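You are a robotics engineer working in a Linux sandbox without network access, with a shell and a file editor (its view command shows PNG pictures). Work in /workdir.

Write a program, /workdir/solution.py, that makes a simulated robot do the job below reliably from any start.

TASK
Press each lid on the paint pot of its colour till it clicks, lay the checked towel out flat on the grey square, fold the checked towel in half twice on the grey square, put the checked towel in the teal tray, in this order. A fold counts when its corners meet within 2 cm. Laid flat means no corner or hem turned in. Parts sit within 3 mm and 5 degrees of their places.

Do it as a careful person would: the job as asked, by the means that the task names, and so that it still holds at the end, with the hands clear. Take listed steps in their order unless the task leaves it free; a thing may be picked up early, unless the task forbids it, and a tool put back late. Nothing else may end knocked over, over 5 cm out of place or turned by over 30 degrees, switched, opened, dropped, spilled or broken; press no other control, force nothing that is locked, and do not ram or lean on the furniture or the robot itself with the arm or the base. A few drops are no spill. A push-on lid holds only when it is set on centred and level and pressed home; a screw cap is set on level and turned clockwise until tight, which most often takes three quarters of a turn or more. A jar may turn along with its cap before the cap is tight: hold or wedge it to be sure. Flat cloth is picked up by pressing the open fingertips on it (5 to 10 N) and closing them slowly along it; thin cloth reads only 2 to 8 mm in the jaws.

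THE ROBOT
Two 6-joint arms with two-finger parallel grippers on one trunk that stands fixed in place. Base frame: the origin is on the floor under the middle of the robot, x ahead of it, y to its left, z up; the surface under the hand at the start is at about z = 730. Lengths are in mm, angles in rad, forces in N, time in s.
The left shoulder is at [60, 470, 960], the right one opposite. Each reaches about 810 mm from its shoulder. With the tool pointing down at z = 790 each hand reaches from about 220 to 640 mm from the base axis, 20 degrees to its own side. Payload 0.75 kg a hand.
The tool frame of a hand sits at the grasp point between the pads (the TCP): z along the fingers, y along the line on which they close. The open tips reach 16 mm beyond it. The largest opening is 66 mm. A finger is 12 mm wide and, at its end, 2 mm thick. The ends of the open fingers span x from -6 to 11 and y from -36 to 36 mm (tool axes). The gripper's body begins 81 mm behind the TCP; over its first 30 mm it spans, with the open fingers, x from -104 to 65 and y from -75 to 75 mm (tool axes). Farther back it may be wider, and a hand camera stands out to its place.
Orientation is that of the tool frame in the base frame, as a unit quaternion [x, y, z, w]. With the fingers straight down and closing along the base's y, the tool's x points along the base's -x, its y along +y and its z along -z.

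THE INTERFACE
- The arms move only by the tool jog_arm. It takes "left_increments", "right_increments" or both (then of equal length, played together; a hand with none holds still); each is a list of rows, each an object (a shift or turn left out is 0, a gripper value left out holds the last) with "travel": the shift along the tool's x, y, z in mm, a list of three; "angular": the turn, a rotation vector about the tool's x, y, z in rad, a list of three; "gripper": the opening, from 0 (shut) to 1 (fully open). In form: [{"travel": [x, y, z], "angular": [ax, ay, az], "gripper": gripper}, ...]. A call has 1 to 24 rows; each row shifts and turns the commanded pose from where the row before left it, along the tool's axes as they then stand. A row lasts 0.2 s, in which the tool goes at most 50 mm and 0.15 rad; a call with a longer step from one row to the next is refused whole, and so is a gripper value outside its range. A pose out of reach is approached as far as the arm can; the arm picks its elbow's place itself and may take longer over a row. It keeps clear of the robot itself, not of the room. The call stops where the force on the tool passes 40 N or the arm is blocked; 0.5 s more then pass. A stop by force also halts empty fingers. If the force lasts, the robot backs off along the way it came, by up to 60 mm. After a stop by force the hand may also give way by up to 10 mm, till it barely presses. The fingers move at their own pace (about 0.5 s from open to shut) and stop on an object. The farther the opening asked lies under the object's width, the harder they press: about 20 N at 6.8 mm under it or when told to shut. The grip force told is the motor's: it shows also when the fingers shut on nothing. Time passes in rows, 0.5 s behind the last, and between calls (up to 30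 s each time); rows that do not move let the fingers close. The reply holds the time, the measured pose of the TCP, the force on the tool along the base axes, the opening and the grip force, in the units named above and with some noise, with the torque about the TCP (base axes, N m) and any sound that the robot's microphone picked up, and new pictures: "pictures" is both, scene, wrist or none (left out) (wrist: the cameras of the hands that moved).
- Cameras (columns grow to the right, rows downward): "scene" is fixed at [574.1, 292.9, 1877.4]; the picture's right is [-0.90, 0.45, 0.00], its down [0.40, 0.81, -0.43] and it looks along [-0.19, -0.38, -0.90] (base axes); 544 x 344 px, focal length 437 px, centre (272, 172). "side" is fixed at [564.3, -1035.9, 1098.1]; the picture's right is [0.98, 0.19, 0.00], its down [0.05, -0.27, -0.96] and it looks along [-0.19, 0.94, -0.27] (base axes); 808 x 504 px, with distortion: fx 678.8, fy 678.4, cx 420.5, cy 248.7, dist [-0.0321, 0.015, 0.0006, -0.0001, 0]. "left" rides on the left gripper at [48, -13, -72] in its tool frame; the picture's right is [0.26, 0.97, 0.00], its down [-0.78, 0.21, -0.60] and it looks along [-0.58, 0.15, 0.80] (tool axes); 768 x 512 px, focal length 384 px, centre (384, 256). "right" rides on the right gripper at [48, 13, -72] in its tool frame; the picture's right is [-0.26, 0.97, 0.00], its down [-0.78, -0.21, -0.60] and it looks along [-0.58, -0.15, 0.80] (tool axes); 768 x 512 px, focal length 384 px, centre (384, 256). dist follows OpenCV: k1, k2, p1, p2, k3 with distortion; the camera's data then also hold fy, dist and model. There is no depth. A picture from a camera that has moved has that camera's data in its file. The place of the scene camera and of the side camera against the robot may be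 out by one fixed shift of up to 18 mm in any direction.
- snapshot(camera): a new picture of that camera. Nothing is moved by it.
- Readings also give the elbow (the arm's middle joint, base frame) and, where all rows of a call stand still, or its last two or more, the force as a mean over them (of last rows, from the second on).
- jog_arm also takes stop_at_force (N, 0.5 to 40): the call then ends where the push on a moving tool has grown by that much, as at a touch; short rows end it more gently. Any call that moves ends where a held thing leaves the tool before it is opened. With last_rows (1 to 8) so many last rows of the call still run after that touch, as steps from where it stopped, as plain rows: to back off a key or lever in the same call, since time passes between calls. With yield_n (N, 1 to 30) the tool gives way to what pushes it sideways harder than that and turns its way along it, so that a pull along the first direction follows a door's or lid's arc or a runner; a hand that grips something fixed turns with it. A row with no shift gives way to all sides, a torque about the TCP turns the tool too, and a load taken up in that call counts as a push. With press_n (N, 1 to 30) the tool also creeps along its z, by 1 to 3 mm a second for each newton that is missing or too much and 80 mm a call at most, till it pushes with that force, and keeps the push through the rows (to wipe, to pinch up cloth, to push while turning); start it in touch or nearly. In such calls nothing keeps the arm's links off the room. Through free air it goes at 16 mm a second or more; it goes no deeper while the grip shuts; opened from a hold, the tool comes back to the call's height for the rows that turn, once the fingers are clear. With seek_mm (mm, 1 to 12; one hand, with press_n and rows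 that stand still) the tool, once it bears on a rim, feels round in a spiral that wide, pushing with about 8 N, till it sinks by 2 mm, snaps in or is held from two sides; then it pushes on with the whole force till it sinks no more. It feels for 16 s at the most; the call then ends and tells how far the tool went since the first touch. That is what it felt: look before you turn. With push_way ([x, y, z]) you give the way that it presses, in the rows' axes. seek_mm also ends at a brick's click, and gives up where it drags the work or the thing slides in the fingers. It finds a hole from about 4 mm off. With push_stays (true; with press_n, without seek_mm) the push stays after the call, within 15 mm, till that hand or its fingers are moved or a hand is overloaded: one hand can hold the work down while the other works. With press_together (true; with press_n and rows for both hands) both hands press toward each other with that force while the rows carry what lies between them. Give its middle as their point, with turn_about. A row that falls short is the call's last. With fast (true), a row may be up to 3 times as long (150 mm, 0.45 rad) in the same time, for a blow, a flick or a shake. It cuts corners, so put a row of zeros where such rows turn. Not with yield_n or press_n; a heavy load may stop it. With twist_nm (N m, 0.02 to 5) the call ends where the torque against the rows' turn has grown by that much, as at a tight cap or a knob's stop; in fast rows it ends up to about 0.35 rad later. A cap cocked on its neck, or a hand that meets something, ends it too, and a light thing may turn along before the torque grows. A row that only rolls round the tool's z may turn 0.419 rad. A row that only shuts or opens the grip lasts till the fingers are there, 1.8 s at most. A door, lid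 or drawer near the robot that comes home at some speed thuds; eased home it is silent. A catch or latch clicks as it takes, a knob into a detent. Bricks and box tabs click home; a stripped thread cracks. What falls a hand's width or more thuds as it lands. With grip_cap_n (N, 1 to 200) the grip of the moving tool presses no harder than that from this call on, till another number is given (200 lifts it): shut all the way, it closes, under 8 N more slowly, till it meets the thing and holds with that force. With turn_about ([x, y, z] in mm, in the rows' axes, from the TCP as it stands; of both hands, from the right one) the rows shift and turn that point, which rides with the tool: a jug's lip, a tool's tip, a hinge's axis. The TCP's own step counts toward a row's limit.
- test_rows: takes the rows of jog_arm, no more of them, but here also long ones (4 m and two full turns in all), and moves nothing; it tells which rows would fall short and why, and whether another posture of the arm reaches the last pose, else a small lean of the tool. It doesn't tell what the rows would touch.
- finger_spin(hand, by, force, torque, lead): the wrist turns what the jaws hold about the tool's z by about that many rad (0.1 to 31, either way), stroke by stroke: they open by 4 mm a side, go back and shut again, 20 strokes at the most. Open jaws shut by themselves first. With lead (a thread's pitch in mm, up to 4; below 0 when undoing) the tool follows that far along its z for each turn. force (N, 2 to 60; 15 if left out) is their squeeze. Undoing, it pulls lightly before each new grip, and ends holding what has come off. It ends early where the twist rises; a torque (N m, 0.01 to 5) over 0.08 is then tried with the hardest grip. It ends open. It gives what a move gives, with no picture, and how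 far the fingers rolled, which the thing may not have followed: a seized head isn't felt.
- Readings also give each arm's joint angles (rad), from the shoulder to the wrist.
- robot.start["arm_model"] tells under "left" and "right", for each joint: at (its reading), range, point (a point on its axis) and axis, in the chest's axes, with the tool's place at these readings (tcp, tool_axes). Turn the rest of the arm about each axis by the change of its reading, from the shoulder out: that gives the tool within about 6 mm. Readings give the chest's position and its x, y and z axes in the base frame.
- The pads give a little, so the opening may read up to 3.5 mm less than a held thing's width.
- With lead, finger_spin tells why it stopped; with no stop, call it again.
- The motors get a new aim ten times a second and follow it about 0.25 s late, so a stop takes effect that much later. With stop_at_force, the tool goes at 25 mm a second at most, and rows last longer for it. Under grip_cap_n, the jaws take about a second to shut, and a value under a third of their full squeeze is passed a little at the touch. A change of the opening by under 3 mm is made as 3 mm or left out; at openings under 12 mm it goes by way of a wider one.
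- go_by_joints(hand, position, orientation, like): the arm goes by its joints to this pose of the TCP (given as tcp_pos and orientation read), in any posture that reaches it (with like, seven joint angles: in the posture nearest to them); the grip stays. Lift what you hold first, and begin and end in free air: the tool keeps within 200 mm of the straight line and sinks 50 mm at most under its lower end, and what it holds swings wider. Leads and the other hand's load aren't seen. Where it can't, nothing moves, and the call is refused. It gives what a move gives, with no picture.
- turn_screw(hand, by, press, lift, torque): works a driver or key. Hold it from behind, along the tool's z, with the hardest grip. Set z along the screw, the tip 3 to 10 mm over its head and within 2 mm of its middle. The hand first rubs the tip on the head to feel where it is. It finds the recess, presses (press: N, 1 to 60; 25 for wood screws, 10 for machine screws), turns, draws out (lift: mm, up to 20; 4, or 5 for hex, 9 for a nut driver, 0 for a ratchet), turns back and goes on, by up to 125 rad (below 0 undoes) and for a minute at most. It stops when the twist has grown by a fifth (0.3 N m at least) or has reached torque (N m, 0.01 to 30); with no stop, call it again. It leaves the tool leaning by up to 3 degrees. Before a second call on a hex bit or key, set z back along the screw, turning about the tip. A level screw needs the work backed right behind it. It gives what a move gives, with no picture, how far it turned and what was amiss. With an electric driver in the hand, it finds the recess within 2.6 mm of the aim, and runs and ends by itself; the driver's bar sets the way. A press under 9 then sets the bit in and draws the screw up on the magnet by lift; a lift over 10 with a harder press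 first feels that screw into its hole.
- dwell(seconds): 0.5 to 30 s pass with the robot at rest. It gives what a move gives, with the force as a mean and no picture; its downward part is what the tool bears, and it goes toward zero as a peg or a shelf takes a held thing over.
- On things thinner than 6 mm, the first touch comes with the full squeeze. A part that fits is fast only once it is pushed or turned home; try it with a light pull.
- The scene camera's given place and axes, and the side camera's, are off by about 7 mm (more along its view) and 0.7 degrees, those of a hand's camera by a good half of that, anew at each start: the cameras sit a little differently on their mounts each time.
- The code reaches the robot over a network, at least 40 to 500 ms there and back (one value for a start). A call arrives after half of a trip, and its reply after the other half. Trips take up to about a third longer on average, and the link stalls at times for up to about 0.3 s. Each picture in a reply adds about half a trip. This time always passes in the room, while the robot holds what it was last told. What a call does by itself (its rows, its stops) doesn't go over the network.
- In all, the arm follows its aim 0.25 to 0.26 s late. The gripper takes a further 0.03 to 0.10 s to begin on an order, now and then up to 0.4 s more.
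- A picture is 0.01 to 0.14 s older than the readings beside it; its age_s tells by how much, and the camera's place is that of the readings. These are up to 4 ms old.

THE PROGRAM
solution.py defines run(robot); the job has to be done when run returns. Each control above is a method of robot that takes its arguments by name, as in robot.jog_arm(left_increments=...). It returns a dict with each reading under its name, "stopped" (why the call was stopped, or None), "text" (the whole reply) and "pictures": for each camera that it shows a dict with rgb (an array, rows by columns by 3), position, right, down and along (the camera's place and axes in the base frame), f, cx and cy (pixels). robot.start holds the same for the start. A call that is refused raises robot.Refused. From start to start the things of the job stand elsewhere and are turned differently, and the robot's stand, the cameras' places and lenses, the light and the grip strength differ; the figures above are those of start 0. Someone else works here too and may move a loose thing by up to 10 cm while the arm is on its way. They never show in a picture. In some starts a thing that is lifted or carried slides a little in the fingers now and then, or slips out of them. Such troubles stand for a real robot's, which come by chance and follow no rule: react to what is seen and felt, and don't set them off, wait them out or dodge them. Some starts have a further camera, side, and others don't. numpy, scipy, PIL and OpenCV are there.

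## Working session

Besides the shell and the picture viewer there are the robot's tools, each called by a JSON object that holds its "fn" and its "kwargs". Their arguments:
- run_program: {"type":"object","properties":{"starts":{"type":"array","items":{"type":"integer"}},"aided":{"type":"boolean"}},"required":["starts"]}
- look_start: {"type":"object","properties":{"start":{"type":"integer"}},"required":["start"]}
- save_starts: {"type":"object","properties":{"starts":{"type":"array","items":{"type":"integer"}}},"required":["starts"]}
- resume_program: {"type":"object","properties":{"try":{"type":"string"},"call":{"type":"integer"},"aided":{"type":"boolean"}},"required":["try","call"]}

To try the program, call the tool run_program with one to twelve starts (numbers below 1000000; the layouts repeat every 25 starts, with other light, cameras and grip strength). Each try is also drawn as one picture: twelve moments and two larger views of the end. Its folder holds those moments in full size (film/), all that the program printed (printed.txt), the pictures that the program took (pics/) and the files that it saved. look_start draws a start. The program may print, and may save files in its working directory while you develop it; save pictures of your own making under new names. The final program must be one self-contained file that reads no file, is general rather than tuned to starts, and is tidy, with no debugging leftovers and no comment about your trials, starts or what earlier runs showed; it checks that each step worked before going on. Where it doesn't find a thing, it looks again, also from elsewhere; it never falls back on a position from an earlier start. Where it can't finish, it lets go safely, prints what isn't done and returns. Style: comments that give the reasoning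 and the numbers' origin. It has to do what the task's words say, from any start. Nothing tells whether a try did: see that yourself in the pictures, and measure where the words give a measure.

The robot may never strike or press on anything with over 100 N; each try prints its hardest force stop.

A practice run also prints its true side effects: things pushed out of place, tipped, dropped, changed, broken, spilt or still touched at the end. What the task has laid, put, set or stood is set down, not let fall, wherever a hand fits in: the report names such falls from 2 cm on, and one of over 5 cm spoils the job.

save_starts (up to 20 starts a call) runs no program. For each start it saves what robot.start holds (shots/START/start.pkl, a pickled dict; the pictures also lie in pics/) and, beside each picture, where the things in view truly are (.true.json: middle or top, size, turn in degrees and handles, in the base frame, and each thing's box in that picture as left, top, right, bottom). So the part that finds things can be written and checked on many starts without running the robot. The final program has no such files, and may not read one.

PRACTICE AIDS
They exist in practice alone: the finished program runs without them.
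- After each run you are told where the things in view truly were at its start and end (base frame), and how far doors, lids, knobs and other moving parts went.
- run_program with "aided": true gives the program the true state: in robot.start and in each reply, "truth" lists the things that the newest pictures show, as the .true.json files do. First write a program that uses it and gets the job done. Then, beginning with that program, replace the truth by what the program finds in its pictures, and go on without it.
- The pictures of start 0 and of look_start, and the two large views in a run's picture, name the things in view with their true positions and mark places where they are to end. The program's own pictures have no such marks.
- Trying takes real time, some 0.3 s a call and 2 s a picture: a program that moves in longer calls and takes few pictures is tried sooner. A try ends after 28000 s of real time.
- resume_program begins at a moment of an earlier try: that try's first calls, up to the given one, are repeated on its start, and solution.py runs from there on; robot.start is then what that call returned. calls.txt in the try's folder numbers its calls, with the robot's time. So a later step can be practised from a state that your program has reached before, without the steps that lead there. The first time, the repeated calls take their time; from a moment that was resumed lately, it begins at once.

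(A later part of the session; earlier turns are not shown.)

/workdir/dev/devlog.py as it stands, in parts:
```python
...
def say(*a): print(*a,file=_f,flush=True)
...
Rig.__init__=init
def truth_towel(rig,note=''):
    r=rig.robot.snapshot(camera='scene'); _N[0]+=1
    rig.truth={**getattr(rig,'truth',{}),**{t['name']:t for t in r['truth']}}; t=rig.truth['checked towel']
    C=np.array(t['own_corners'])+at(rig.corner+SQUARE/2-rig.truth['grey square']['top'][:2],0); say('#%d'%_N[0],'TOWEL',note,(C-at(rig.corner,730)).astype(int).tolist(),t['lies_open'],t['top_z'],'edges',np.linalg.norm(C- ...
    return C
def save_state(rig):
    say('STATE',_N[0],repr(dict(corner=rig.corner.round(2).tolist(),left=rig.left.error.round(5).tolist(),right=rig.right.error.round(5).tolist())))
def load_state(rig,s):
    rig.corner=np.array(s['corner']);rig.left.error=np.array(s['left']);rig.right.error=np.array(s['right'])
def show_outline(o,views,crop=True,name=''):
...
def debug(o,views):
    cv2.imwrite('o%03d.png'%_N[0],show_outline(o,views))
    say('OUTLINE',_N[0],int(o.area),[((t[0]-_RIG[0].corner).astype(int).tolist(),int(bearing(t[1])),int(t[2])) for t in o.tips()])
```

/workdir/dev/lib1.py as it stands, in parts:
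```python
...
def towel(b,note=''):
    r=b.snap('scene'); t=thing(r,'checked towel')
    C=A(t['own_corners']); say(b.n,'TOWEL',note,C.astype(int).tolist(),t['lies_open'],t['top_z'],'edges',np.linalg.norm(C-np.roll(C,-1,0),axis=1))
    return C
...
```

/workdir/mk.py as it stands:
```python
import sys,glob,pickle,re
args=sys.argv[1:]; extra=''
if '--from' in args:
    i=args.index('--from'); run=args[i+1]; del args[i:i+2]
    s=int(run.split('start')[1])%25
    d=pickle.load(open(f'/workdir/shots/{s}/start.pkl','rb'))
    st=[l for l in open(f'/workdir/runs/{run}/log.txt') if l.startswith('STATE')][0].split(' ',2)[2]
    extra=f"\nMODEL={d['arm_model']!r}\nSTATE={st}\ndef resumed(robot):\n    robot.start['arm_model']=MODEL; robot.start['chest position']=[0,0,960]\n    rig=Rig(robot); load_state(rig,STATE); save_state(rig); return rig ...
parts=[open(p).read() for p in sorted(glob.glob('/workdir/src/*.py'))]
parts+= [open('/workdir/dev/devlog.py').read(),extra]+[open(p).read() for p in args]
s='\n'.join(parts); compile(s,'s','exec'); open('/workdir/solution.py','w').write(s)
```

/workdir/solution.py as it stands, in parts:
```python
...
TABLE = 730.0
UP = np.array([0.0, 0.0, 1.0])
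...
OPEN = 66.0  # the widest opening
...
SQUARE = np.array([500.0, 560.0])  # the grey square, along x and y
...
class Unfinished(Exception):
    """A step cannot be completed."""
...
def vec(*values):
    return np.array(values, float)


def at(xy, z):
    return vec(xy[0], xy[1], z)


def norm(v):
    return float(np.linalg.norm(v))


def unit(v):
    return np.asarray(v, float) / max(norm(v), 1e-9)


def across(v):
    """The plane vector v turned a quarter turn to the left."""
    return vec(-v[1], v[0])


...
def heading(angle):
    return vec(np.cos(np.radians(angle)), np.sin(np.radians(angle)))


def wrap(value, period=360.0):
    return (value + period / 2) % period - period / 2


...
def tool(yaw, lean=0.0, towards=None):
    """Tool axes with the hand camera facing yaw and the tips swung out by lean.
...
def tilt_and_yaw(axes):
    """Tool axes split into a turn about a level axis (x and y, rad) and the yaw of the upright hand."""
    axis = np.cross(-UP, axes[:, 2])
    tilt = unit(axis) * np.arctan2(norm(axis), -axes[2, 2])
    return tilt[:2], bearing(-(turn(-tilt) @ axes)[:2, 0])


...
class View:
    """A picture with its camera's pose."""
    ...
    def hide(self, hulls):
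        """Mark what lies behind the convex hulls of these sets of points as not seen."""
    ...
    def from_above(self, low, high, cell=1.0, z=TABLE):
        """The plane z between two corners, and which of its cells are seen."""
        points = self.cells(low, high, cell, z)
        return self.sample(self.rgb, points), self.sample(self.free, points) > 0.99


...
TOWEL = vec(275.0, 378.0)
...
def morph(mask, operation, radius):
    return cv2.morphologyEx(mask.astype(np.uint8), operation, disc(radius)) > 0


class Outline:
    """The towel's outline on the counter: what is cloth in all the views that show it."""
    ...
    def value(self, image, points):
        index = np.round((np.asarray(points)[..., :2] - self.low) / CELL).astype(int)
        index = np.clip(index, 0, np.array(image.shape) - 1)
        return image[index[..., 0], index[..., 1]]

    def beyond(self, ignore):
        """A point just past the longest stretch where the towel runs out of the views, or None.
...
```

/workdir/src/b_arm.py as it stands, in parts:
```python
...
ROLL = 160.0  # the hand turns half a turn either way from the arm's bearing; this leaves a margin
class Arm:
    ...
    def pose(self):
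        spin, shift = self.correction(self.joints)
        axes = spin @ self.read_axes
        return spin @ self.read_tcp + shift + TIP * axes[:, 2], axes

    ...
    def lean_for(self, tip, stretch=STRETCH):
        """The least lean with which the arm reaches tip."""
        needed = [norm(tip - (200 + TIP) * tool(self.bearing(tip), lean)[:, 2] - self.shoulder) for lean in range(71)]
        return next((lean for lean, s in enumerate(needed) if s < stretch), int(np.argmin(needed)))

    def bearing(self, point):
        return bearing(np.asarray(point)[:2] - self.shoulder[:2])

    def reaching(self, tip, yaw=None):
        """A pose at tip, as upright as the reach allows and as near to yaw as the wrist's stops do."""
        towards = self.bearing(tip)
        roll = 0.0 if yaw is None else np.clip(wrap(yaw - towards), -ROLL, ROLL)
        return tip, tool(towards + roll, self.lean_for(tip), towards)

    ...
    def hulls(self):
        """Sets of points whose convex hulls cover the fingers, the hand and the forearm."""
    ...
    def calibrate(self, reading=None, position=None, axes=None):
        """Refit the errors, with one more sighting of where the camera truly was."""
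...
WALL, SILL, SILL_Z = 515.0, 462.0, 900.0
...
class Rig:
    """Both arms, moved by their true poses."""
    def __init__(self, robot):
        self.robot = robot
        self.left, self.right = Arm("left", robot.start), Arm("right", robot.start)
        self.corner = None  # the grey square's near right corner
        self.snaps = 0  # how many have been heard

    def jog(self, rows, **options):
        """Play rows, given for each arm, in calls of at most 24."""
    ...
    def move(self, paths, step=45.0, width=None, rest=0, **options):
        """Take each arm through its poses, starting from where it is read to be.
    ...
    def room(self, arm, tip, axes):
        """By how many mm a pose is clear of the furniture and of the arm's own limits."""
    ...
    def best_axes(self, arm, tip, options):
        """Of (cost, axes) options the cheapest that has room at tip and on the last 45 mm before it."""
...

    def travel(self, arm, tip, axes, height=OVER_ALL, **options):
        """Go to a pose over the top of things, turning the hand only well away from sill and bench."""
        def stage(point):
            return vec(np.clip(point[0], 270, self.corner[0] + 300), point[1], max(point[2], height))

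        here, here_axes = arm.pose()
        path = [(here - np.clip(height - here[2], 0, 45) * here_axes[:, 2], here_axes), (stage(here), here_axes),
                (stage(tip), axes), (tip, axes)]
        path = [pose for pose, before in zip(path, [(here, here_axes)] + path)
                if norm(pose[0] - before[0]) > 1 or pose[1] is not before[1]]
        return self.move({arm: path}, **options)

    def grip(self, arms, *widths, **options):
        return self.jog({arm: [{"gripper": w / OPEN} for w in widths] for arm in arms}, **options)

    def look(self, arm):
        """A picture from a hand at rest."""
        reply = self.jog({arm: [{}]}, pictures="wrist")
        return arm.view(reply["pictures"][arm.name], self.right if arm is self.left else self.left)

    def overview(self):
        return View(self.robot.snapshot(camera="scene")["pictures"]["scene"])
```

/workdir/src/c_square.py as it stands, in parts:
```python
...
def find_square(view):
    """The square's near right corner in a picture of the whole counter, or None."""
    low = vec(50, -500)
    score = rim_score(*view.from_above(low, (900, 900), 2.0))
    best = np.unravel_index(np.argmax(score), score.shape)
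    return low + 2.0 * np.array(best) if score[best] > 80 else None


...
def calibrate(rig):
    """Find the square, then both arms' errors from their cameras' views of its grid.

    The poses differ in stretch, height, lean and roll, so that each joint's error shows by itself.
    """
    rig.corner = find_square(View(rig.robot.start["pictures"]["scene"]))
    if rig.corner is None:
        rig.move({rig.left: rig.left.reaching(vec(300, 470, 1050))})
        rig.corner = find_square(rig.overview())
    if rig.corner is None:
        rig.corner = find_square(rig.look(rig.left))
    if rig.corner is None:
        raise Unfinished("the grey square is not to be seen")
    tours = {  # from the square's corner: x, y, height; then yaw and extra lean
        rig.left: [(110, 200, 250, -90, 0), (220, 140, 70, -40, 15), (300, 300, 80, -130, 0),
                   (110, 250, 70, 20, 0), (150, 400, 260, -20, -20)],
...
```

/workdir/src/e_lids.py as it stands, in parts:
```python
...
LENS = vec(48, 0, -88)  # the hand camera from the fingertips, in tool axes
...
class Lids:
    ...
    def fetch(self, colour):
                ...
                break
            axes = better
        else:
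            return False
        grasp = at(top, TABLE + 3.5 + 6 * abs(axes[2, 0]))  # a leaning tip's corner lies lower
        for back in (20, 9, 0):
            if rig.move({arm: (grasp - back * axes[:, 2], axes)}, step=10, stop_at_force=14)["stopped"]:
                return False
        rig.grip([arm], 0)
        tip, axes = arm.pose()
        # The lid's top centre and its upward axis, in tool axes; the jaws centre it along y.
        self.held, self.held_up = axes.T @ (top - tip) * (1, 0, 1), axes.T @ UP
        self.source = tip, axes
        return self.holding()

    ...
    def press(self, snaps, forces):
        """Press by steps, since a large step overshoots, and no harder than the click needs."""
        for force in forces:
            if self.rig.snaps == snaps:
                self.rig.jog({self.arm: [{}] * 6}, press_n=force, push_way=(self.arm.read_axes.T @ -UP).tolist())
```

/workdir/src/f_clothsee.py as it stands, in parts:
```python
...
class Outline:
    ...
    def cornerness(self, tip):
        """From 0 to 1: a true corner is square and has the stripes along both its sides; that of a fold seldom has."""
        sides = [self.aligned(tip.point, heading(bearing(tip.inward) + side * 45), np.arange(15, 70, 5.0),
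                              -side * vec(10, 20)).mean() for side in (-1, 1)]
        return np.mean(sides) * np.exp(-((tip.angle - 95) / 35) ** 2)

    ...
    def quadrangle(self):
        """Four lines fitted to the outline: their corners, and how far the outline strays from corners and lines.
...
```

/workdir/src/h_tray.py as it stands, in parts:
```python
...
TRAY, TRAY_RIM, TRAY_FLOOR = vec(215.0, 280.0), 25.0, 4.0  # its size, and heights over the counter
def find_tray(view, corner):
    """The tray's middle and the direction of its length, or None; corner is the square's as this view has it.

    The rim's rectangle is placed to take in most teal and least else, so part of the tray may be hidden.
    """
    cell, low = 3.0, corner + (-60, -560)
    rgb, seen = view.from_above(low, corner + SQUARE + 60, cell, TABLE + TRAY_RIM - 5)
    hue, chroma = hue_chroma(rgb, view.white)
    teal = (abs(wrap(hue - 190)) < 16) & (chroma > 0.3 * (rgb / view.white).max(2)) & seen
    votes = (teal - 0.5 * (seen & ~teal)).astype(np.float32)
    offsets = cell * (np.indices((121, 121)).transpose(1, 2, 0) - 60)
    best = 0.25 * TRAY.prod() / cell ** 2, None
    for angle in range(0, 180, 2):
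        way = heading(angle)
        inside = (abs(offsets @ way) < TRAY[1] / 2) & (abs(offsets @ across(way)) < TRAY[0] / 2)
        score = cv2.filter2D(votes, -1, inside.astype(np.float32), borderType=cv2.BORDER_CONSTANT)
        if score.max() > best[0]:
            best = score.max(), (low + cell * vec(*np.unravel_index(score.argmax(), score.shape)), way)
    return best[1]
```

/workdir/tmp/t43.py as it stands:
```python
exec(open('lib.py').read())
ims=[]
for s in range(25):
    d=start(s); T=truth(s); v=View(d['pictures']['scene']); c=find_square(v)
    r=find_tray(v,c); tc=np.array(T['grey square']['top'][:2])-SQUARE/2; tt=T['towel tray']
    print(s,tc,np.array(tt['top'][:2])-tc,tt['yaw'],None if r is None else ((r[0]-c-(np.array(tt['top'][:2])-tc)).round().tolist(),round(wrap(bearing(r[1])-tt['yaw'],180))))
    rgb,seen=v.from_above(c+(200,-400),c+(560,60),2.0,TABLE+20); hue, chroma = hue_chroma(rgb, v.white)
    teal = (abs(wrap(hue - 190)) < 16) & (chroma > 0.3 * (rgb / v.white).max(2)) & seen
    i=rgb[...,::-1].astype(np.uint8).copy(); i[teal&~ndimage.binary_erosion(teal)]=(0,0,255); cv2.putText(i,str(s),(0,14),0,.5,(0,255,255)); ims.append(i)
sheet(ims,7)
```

View /workdir/tmp/m.png

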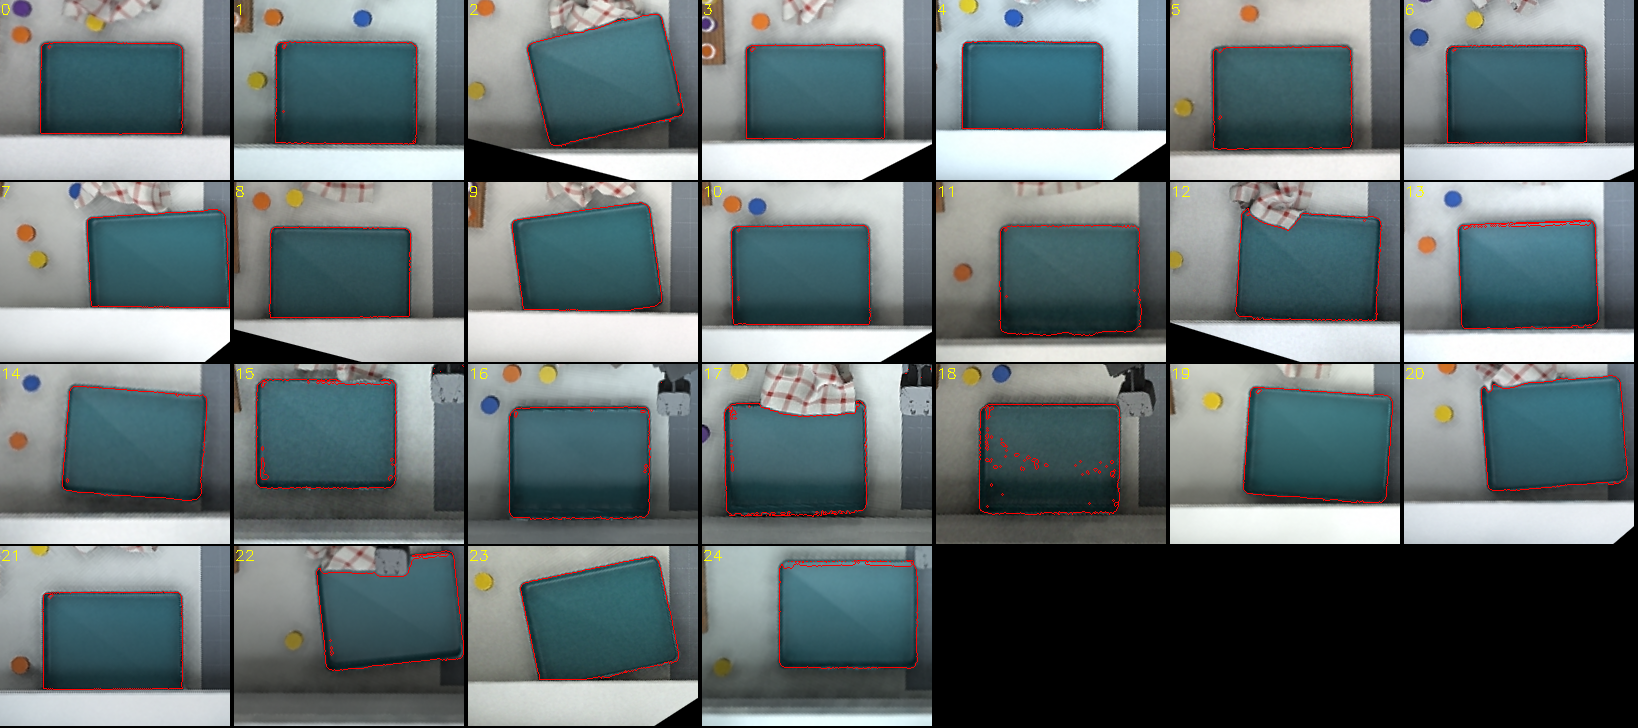

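```bash
cd /workdir; git mv 2>/dev/null; mv src/h_tray.py src/f_tray.py; python3 - <<'E'
s=open('src/f_tray.py').read()
s=s.replace('''    cell, low = 3.0, corner + (-60, -560)
    rgb, seen = view.from_above(low, corner + SQUARE + 60, cell, TABLE + TRAY_RIM - 5)''','''    cell, low = 3.0, corner + (-60, -560)
    rgb, seen = view.from_above(low, corner + (SILL - 20, SQUARE[1]), cell, TABLE + TRAY_RIM - 5)  # the sill hides more''')
open('src/f_tray.py','w').write(s)
s=open('src/c_square.py').read()
s=s.replace('''    if rig.corner is None:
        rig.corner = find_square(rig.look(rig.left))''','''    rig.scene_corner = rig.corner
    if rig.corner is None:
        rig.corner = find_square(rig.look(rig.left))''')
open('src/c_square.py','w').write(s)
s=open('src/b_arm.py').read()
s=s.replace('''        self.snaps = 0 ''','''        self.scene_corner = None  # the same, as the scene camera has it
        self.snaps = 0 ''')
s=s.replace('''        return View(self.robot.snapshot(camera="scene")["pictures"]["scene"])
''','''        """A picture from the scene camera, shifted to agree with the arms and with these masked out."""
        view = View(self.robot.snapshot(camera="scene")["pictures"]["scene"])
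        if self.scene_corner is not None:
            view.position += at(self.corner - self.scene_corner, 0)
            view.hide(self.left.hulls() + self.right.hulls())
        return view
''')
s=s.replace('''    def travel(self, arm''','''    def level(self, arm, tip, yaw):
        """The most upright pose at tip with both fingertips at one height."""
        return tip, self.best_axes(arm, tip, [(abs(lean), tool(yaw, lean)) for lean in range(-45, 46, 3)])

    def press(self, arm, rows, force, **options):
        """Play rows while pushing straight down."""
        return self.jog({arm: rows}, press_n=force, push_way=(arm.pose()[1].T @ -UP).tolist(), **options)

    def travel(self, arm''')
open('src/b_arm.py','w').write(s)
s=open('src/e_lids.py').read()
s=s.replace('''self.rig.jog({self.arm: [{}] * 6}, press_n=force, push_way=(self.arm.read_axes.T @ -UP).tolist())''','''self.rig.press(self.arm, [{}] * 6, force)''')
s=s.replace("rig.grip([arm], 0)\n","rig.grip([arm], 0, grip_cap_n=200)\n")
open('src/e_lids.py','w').write(s)
s=open('dev/devlog.py').read()
s=s.replace("dict(corner=rig.corner.round(2).tolist(),","dict(corner=rig.corner.round(2).tolist(),scene=rig.scene_corner.tolist(),")
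s=s.replace("rig.corner=np.array(s['corner']);","rig.corner=np.array(s['corner']);rig.scene_corner=np.array(s.get('scene',s['corner']));")
s=s.replace("int(bearing(t[1])),int(t[2])) for t in o.tips()])","int(100*o.cornerness(t))) for t in o.tips()])")
s=s.replace("""def truth_towel(rig,note=''):
""","""def truth_towel(rig,note=''):
    if not hasattr(rig,'truth'): return
""")
open('dev/devlog.py','w').write(s)
E
cat > src/g_towel.py <<'E'
# ---------------------------------------------------------------- handling cloth

SIGHT = unit(vec(-0.26, 0, 1.04))  # the middle of the part of the picture that the fingers leave free
JAWS = 50.0  # the opening that a pinch begins with; from under 40 the stiff cloth raises no pleat
# How far inside a corner it is pinched at the first, second and third try. Nearer to it, the tip stays bent.
DEPTHS = (44, 50, 58)


class Hands:
    """Looking at cloth, pinching it, carrying it and letting it go."""

    def __init__(self, rig):
        self.rig, self.left, self.right = rig, rig.left, rig.right
        self.twist = {}  # for each hand that holds cloth: its yaw less the bearing of the cloth that leaves it

    def spot(self, x, y, height=0.0):
        return at(self.rig.corner + (x, y), TABLE + height)

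    def in_reach(self, arm, x, y, height, way, lean):
        """x and y from the square's corner, moved along way until the arm reaches them with this lean."""
        place = vec(x, y)
        while arm.lean_for(self.spot(*place, height)) > lean and norm(place - (x, y)) < 300:
            place += 5 * vec(*way)
        return place

    def park(self, arm):
        tip = self.spot(70, 520, 270) if arm is self.left else self.spot(70, -330, 250)
        if norm(arm.tip - tip) > 30:
            self.rig.travel(arm, *arm.reaching(tip), width=OPEN)

    def view_of(self, arm, point, distance, yaw):
        """A picture with point in the free part, from as straight above as the arm reaches."""
        poses = []
        for lean in range(0, 51, 5):
            axes = tool(yaw, lean, arm.bearing(point))
            tip = at(point, TABLE) - axes @ (LENS + distance * SIGHT)
            poses.append((min(self.rig.room(arm, tip, axes), 20), -lean, tip, axes))
            if poses[-1][0] == 20:
                break
        self.rig.travel(arm, *max(poses, key=lambda pose: pose[:2])[2:], height=TABLE + 90, width=OPEN)
        return self.rig.look(arm)

    def outline(self, arm, point, yaw=0.0, distance=470, most=4):
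        """Look at point, and on from there until all of the towel is seen."""
        views = []
        while point is not None and len(views) < most:
            views.append(self.view_of(arm, point, distance, yaw))
            outline = Outline(views, self.rig.corner)
            point = outline.beyond([other.tip for other in self.twist])
        debug(outline, views)
        return outline

    def pinch(self, arm, middle, axes, way, opening=JAWS):
        """Press both fingertips on the cloth and shut them; tells whether they hold it."""
        rig = self.rig
        rig.travel(arm, at(middle, TABLE + 45), axes, height=TABLE + 90, width=opening)
        for height, step in ((15, 12), (4, 8)):
            if rig.move({arm: (at(middle, TABLE + height), axes)}, step=step, stop_at_force=16)["stopped"]:
                break
        rig.press(arm, [{}] * 4, 8)
        # With a set force the jaws close on against the friction of the counter; without, they stall.
        rig.press(arm, [{"gripper": 0.0}, {}, {}], 8, grip_cap_n=16)
        rig.move({arm: (arm.tip + 16 * UP, axes)}, step=10, width=0)
        say('PINCH', arm.name, middle - rig.corner, 'at', arm.tip[:2] - middle, arm.width, arm.squeeze)
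        if self.holds(arm):
            self.twist[arm] = wrap(tilt_and_yaw(axes)[1] - way)
        return arm in self.twist

    @staticmethod
    def holds(*arms):
        return all(0.8 < arm.width < 14 and arm.squeeze > 1 for arm in arms)

    def hold_for(self, arm, outline, tip, least):
        """The hand's pose for a pinch as near to a tip of the outline as both fingers find cloth."""
        options, middles = [], {}
        inside = morph(outline.mask, cv2.MORPH_ERODE, 5)
        depths = np.arange(least, 71, 2)[:, None]
        side = 1 if arm is self.left else -1
        for twist in side * np.arange(-45, 121, 15):  # the wrist can keep these while the cloth is carried
            yaw = bearing(tip.inward) + twist
            feet = np.array([jaw * (JAWS / 2) * across(heading(yaw)) + end * heading(yaw)
                             for jaw in (-1, 1) for end in (-3, 3)])
            fits = outline.value(inside, (tip.point + depths * tip.inward)[:, None] + feet).all(1)
            depth = depths[fits.argmax(), 0] if fits.any() else least + 8
            for lean in range(-42, 43, 7):
                axes = tool(yaw, lean)
                middles[id(axes)] = tip.point + depth * tip.inward
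                options.append((depth + 40 * (not fits.any()) + 20 * abs(np.sin(np.radians(twist)))
                                + abs(twist) / 20 + abs(lean) / 2, axes))
        axes = self.rig.best_axes(arm, at(tip.point + least * tip.inward, TABLE), options)
        return middles[id(axes)], axes

    def take(self, arm, tip):
        """Look at a tip of the outline from nearby, for it may have been moved, and pinch it; deeper at each try."""
        for least in DEPTHS:
            yaw = arm.bearing(tip.point) + np.clip(wrap(bearing(tip.inward) - arm.bearing(tip.point)), -120, 120)
            outline = self.outline(arm, tip.point + 20 * tip.inward, yaw, 260, 1)
            near = [other for other in outline.tips() if norm(other.point - tip.point) < 50]
            if not near:
                return False
            tip = min(near, key=lambda other: norm(other.point - tip.point) + other.angle / 5)
            middle, axes = self.hold_for(arm, outline, tip, least)
            say('TIP', tip.point - self.rig.corner, int(bearing(tip.inward)), 'depth', int(norm(middle - tip.point)), 'twist', int(wrap(tilt_and_yaw(axes)[1] - bearing(tip.inward))))
            if self.pinch(arm, middle, axes, bearing(tip.inward)):
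                return True
        return False

    def held(self, arm, tip, way):
        """A pose at tip in which the held cloth leaves the fingers in the direction way; level if near the counter."""
        yaw = way + self.twist[arm]
        if tip[2] < TABLE + 12 and abs(wrap(yaw - arm.bearing(tip))) < ROLL:
            return self.rig.level(arm, tip, yaw)
        return arm.reaching(tip, yaw)

    def carry(self, ways, stations, gap=0.0, **options):
        """Carry the cloth through stations (x, y, height); the second of two hands keeps gap to the left."""
        self.rig.move({arm: [self.held(arm, self.spot(x, y + k * gap, height), way) for x, y, height in stations]
                       for k, (arm, way) in enumerate(ways.items())}, **options)
        return self.holds(*ways)

    def lift(self, height):
        self.rig.move({arm: (at(arm.tip, TABLE + height), arm.pose()[1]) for arm in self.twist}, step=25)
        return self.holds(*self.twist)

    def gap(self):
        return norm(self.left.tip - self.right.tip)

    def stretch(self):
        """Draw the hands apart until the cloth between them is taut, and give the gap at which it just is."""
        arms, pulls = (self.left, self.right), []
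        while self.gap() < norm(TOWEL) and self.holds(*arms) and len(pulls) < 30:
            way = unit(self.left.tip - self.right.tip)
            self.rig.move({arm: (arm.tip + side * 6 * way, arm.pose()[1]) for arm, side in zip(arms, (1, -1))}, step=6)
            pulls.append((self.right.force - self.left.force) @ way)
            if pulls[-1] > min(min(pulls) + 7, 22):  # the least pull read is the joints' friction
                break
        say('TAUT', round(self.gap()), np.array(pulls))
        return self.gap() - 14

    def smooth_down(self, ways):
        """Open the fingers while they press, which flattens the pleat, and stroke the slack out to the corner."""
        for arm, way in reversed(ways.items()):
            stroke = {"travel": (arm.pose()[1].T @ at(-6 * heading(way), 0)).tolist()}
            self.rig.press(arm, [{}] * 3, 4)
            self.rig.press(arm, [{"gripper": JAWS / OPEN}, {}, {}] + [stroke] * 6, 4, push_stays=True)
        self.withdraw()

    def let_go(self):
        """Set down whatever is held and open the hands."""
        if not self.twist:
            return
        high = [arm for arm in self.twist if self.holds(arm) and arm.tip[2] > TABLE + 50]
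        for arm in high:
            self.rig.move({arm: arm.reaching(at(arm.tip, TABLE + 35), tilt_and_yaw(arm.pose()[1])[1])}, step=25)
        self.rig.grip(self.twist, JAWS)
        self.withdraw()

    def withdraw(self):
        self.rig.move({arm: (arm.tip + 70 * UP, arm.pose()[1]) for arm in self.twist}, step=20)
        self.twist = {}

E
cat > src/h_job.py <<'E'
# ---------------------------------------------------------------- spreading, folding and putting away

LANE = 95.0  # x, from the square's corner, of the line that the towel is drawn out along
# Where a hand looks for the towel: the arm's name, x and y from the square's corner, and yaw.
SEARCHES = [("left", 90, -60, -60), ("left", 150, 250, 0), ("right", 250, -200, 0), ("right", 100, -380, 0),
            ("left", 330, 350, 0)]


class Towel(Hands):
    """The towel's part of the job.

    Cloth is always laid by letting it hang and then dragging it while the hands sink. As its lowest
    edge touches down they sink by only 2 in 5, since a steeper descent tucks that edge under.
    """

    def __init__(self, rig):
        super().__init__(rig)
        self.tray = None
        self.moved = False

    def find(self, x=None, y=None, distance=470):
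        """The towel's whole outline with the hands clear of it, looking first at x and y."""
        for name, x, y, yaw in [("left", x, y, 0)] * (x is not None) + SEARCHES:
            arm, other = (self.left, self.right) if name == "left" else (self.right, self.left)
            self.park(other)
            outline = self.outline(arm, self.spot(x, y), yaw, distance)
            if outline.found:
                return outline
        raise Unfinished("the towel is not to be seen")

    def find_tray(self):
        if self.rig.scene_corner is not None:
            self.tray = find_tray(self.rig.overview(), self.rig.corner) or self.tray
        for x, y in ((330, -170), (250, -50), (330, -300)):
            if self.tray is None:
                self.tray = find_tray(self.view_of(self.right, self.spot(x, y), 450, 0), self.rig.corner)
        if self.tray is None:
            raise Unfinished("the tray is not to be seen")
        say('TRAY', self.tray[0] - self.rig.corner, bearing(self.tray[1]))

    def off_tray(self, points):
        """How far points lie outside the tray's rim; negative inside it."""
        middle, way = self.tray
        return np.max(abs((points[..., :2] - middle) @ np.array([across(way), way]).T) - TRAY / 2, -1)

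    def margin(self):
        """y for the towel's right hem: on the square, and clear of the tray, which may jut onto it."""
        return next((y for y in range(18, 150, 4)
                     if self.off_tray(self.rig.corner + np.linspace((0, y), (320, y), 30)).min() > 15), 150)

    def reaches(self, arm, tip):
        return arm.lean_for(at(tip.point + DEPTHS[0] * tip.inward, TABLE)) <= 42

    # ---- spreading

    def take_to_square(self):
        """Take the towel off a lid, if that has not been done yet; tells whether it was taken now."""
        if self.moved:
            return False
        for _ in range(4):
            self.moved = self.moved or self.draw_out(self.find())
            self.let_go()
        self.park(self.left)
        return True

    def draw_out(self, outline, last_grip=None):
        """The left hand hangs the towel from a tip and lays it along the lane; it then still holds that tip.

        The corner that is farthest from the grip hangs lowest, and so trails and comes to lie free.
        """
        def merit(tip):
            far = 0.0 if last_grip is None else norm(tip.point - last_grip) / 400
            return (outline.cornerness(tip) + far - self.left.lean_for(at(tip.point, TABLE)) / 60
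                    - (self.off_tray(tip.point) < 30))

        tips = sorted(outline.tips(), key=merit)
        near = [tip for tip in tips if self.reaches(self.left, tip)]
        if not near:
            self.park(self.left)
            tips = [tip for tip in tips if self.reaches(self.right, tip)]
            if tips and self.take(self.right, tips[-1]) and self.lift(150):
                self.carry({self.right: -90}, [(LANE, -100, 150), (LANE, 100, 30)], step=25)
            return False
        self.park(self.right)
        if not (self.take(self.left, near[-1]) and self.lift(160)):
            return False
        first = -150 - self.rig.corner[1]  # as far to the right as the arm reaches up there
        last = min(515, self.in_reach(self.right, LANE, 300, 0, (0, -1), 40)[1] + 330)
        way = {self.left: -90}
        # Hung from a corner the towel is up to 430 long, from elsewhere down to 300.
        return (self.carry(way, [(LANE, first + 100, 455), (LANE, first, 435)], step=35, rest=4)
                and self.carry(way, [(LANE, first + 400, 285), (LANE, last - 15, 110), (LANE, last, 25)], step=25))

    def show_ears(self):
        """The right hand takes the trailing corner too, and the towel is laid folded along the line between the two.

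        If that is a diagonal, the other two corners then stick out towards the robot.
        """
        outline = self.outline(self.right, self.spot(LANE, self.left.tip[1] - self.rig.corner[1] - 370), 70, 380, 1)
        tips = [tip for tip in outline.tips() if self.reaches(self.right, tip) and norm(tip.point - self.left.tip[:2]) > 250]
        if not tips or not self.take(self.right, max(tips, key=lambda tip: norm(tip.point - self.left.tip[:2])
                                                     + 50 * outline.cornerness(tip))):
            return False
        ways, y = {self.right: 90, self.left: -90}, self.margin() + 25
        if not self.carry(ways, [(LANE, y + 30, 225)], self.gap() - 15, step=25):
            return False
        gap, far = self.stretch() - 5, self.in_reach(self.right, 280, y, 0, (-1, 0), 36)[0]
        truth_towel(self.rig, 'diag')
        # The two flaps hang 130 to 205 low.
        if (self.carry(ways, [(-10, y, 210)], gap, step=25, rest=3)
                and self.carry(ways, [(0.6 * far, y, 135), (far, y, 9)], gap, step=20)):
            self.smooth_down(ways)
        truth_towel(self.rig, 'ears')
        return True

    def lay_by_hem(self, first, second):
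        """Hang the towel from both ends of a long hem and lay it out, with the same face up as the hem has now."""
        towards = first.point[1] > second.point[1]  # the hem is on the robot's side of the cloth
        ways = {self.right: 45 if towards else 135, self.left: -45 if towards else -135}
        self.park(self.right)
        if not (self.take(self.left, first if towards else second)
                and self.take(self.right, second if towards else first)):
            return
        y, gap = self.margin() + 48, min(self.gap() - 10, 280)
        if not (self.lift(120) and self.carry(ways, [(170, y + 15, 300)], gap, step=25)):
            return
        gap = self.stretch()
        truth_towel(self.rig, 'hem')
        if towards:
            start, end = self.in_reach(self.right, 360, y, 260, (-1, 0), 58)[0], 62
        else:
            start, end = -10, self.in_reach(self.right, 285, y, 0, (-1, 0), 40)[0]
        # The far hem hangs 225 low under the hands and 260 between them.
        if (self.carry(ways, [(start, y, 265)], gap, step=25, rest=3)
                and self.carry(ways, [(start + 0.42 * (end - start), y, 208), (end, y, 9)], gap, step=20)):
            truth_towel(self.rig, 'laid')
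            self.smooth_down(ways)
            truth_towel(self.rig, 'smoothed')

    def has_shape(self, outline, size, dent, wave):
        """Whether the outline is a rectangle of this size on the square, with its corners out and its sides straight."""
        corners, worst_dent, worst_wave = outline.quadrangle()
        off = np.linalg.norm(np.roll(corners, -1, 0) - corners, axis=1) - np.tile(sorted(size)[::-1], 2)
        place = outline.edge - self.rig.corner
        say('SHAPE', size, 'off', off, 'dent %.1f wave %.1f area %.2f' % (worst_dent, worst_wave, outline.area / np.prod(size)), place.min(0), place.max(0))
        return (abs(off).max() < 22 and worst_dent < dent and worst_wave < wave and outline.area > 0.93 * np.prod(size)
                and place.min() > -4 and np.all(place < SQUARE + 4))

    def spread(self):
        """Lay the towel out flat on the square; gives its outline."""
        outline, last_grip, lays = self.find(), None, 0
        for _ in range(14):
            if self.has_shape(outline, TOWEL, 18, 14):
                return outline
            hems = [(score + 0.2 * min(map(outline.cornerness, ends)), *ends) for score, *ends in outline.hems()
                    if score > 0.4 and self.can_take(*ends)]
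            say('HEMS', [round(float(h[0]), 2) for h in outline.hems()], [round(float(h[0]), 2) for h in hems])
            # A fold that runs along the stripes looks like a hem: start afresh if two lays have not opened the towel.
            if hems and lays < (4 if outline.area > 0.75 * TOWEL.prod() else 2):
                self.lay_by_hem(*max(hems, key=lambda hem: hem[0])[1:])
                last_grip, lays = None, lays + 1
            else:
                sure = last_grip is not None or max(map(outline.cornerness, outline.tips()), default=0) > 0.6
                drawn = self.draw_out(outline, last_grip)
                truth_towel(self.rig, 'drawn')
                last_grip, lays = self.left.tip[:2] if drawn else None, 0
                if drawn and sure and self.show_ears():
                    last_grip = None
            self.let_go()
            outline = self.find(150, 230)
        raise Unfinished("the towel does not lie flat")

    def can_take(self, *ends):
        right, left = sorted(ends, key=lambda tip: tip.point[1])
        return (unit(left.point - right.point)[1] > 0.3 and self.reaches(self.right, right)
                and self.reaches(self.left, left))

    # ---- folding

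    def pinch_at(self, arm, point, yaw):
        return any(self.pinch(arm, point, self.rig.level(arm, at(point, TABLE), yaw)[1], yaw, opening)
                   for opening in (JAWS, 58, 64))

    def release_crease(self, way):
        """Open a little and push the standing pleat over, on along the way that it was dragged."""
        self.rig.grip(self.twist, 14)
        self.rig.move({arm: (arm.tip + at(22 * way, 2), arm.pose()[1]) for arm in self.twist}, step=12)
        self.withdraw()

    def fold_lengthwise(self, outline):
        """Lift the towel by its long middle line, so that both halves hang alike, and lay it down doubled."""
        corners = outline.quadrangle()[0]
        right, left = sorted(((corners[1] + corners[2]) / 2, (corners[3] + corners[0]) / 2), key=lambda end: end[1])
        way, ways = unit(left - right), {self.right: 90, self.left: -90}
        self.park(self.right)
        if not (self.pinch_at(self.left, left - 35 * way, bearing(-way))
                and self.pinch_at(self.right, right + 35 * way, bearing(way)) and self.lift(140)):
            return False
        y, gap = self.margin() + 35, self.gap()
        start = self.in_reach(self.right, 310, y, 130, (-1, 0), 55)[0]
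        truth_towel(self.rig, 'hung1')
        # Less the pleat in the jaws, each half hangs 115 low.
        if not (self.carry(ways, [(start, y, 132)], gap, step=20, rest=3)
                and self.carry(ways, [(0.42 * start + 46, y, 80), (80, y, 9)], gap, step=15)):
            return False
        self.release_crease(vec(-1, 0))
        truth_towel(self.rig, 'fold1')
        return True

    def fold_across(self, outline):
        """Lift the doubled towel by its middle and lay it down doubled again, its open end to the right."""
        corners = outline.quadrangle()[0]
        way = unit(corners[1] + corners[2] - corners[0] - corners[3])
        yaw = wrap(bearing(way) - 90, 180)
        if not (self.pinch_at(self.left, corners.mean(0), yaw) and self.lift(205)):
            return False
        truth_towel(self.rig, 'hung2')
        # Less the pleat, each half hangs 185 low.
        if not (self.carry({self.left: 0}, [(135, -110, 198)], step=20, rest=3)
                and self.carry({self.left: 0}, [(135, 60, 135), (135, 225, 10)], step=15)):
            return False
        truth_towel(self.rig, 'laid2')
        self.release_crease(vec(0, 1))
        truth_towel(self.rig, 'fold2')
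        return True

    # ---- putting away

    def put_away(self, outline):
        """Take the folded towel by its open end, which clamps the layers together, and draw it into the tray."""
        corners = outline.quadrangle()[0]
        near, far = sorted(((corners[1] + corners[2]) / 2, (corners[3] + corners[0]) / 2), key=lambda end: end[1])
        self.park(self.left)
        if not (self.pinch_at(self.right, near + 22 * unit(far - near), bearing(far - near)) and self.lift(200)):
            return False
        truth_towel(self.rig, 'hung3')
        self.find_tray()
        middle, way = self.tray
        way = way * np.sign(way[1])
        middle = middle - self.rig.corner + 8 * across(way)
        start, end = middle + (TRAY[1] / 2 + 20) * way, middle - (TOWEL[1] / 4 - 15) * way
        ways = {self.right: bearing(way)}
        start = self.in_reach(self.right, *start, 190, (-0.5, -0.9), 58)
        # The rim holds the hanging end back, so that it cannot tuck under.
        if not (self.carry(ways, [(*start, 215), (*start, 188)], step=20, rest=2)
                and self.carry(ways, [(*end, TRAY_FLOOR + 12)], step=15)):
            return False
        truth_towel(self.rig, 'laid3')
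        self.rig.grip(self.twist, JAWS)
        self.withdraw()
        truth_towel(self.rig, 'tray')
        return True

E
cat > dev/e23.py <<'E'
def run(robot):
    rig=Rig(robot); calibrate(rig); save_state(rig); T=Towel(rig); T.park(rig.right); T.find_tray()
    try:
        o=T.spread(); truth_towel(rig,'flat')
        if not T.fold_lengthwise(o): return
        o=T.find(130,230); T.has_shape(o,TOWEL/(2,1),18,14)
        if not T.fold_across(o): return
        o=T.find(135,140,350); T.has_shape(o,TOWEL/2,18,14)
        T.put_away(o); T.outline(rig.right,T.tray[0],0,350,1)
    except Unfinished as e: say('UNFINISHED',e)
E
python3 mk.py dev/e23.py; python3 -c "exec(open('tmp/t43.py').read())" | awk '{print $1,$(NF-2),$(NF-1),$NF}' | tr '\n' ' '; python3 -m pyflakes solution.py 2>&1 | head; ls dev
```

```text
0 ([-2.0, -4.0], 0) 1 ([-2.0, -1.0], 0) 2 ([-1.0, 2.0], 1) 3 ([4.0, 2.0], 0) 4 ([-1.0, -1.0], 0) 5 ([7.0, -1.0], 0) 6 ([4.0, -1.0], 0) 7 ([-5.0, 2.0], 0) 8 ([7.0, -3.0], 1) 9 ([-7.0, 0.0], 0) 10 ([2.0, 2.0], -1) 11 ([3.0, 4.0], 0) 12 ([2.0, -3.0], 1) 13 ([6.0, -1.0], 0) 14 ([2.0, 2.0], 1) 15 ([-2.0, -4.0], 0) 16 ([-2.0, -4.0], 0) 17 ([9.0, -7.0], -3) 18 ([-8.0, 2.0], 0) 19 ([2.0, -2.0], 0) 20 ([2.0, 3.0], 0) 21 ([7.0, -1.0], 0) 22 ([-8.0, 11.0], -1) 23 ([7.0, -5.0], 1) 24 ([3.0, 9.0], 0) 
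python3.13: No module named pyflakes
devlog.py
e1.py
e10.py
e11.py
e12.py
e13.py
e14.py
e15.py
e16.py
e17.py
e18.py
e19.py
e2.py
e20.py
e21.py
e22.py
e23.py
e3.py
e4.py
e5.py
e6.py
e7.py
e8.py
e9.py
grid0.py
lib0.py
lib1.py
show.py
tw.py
```

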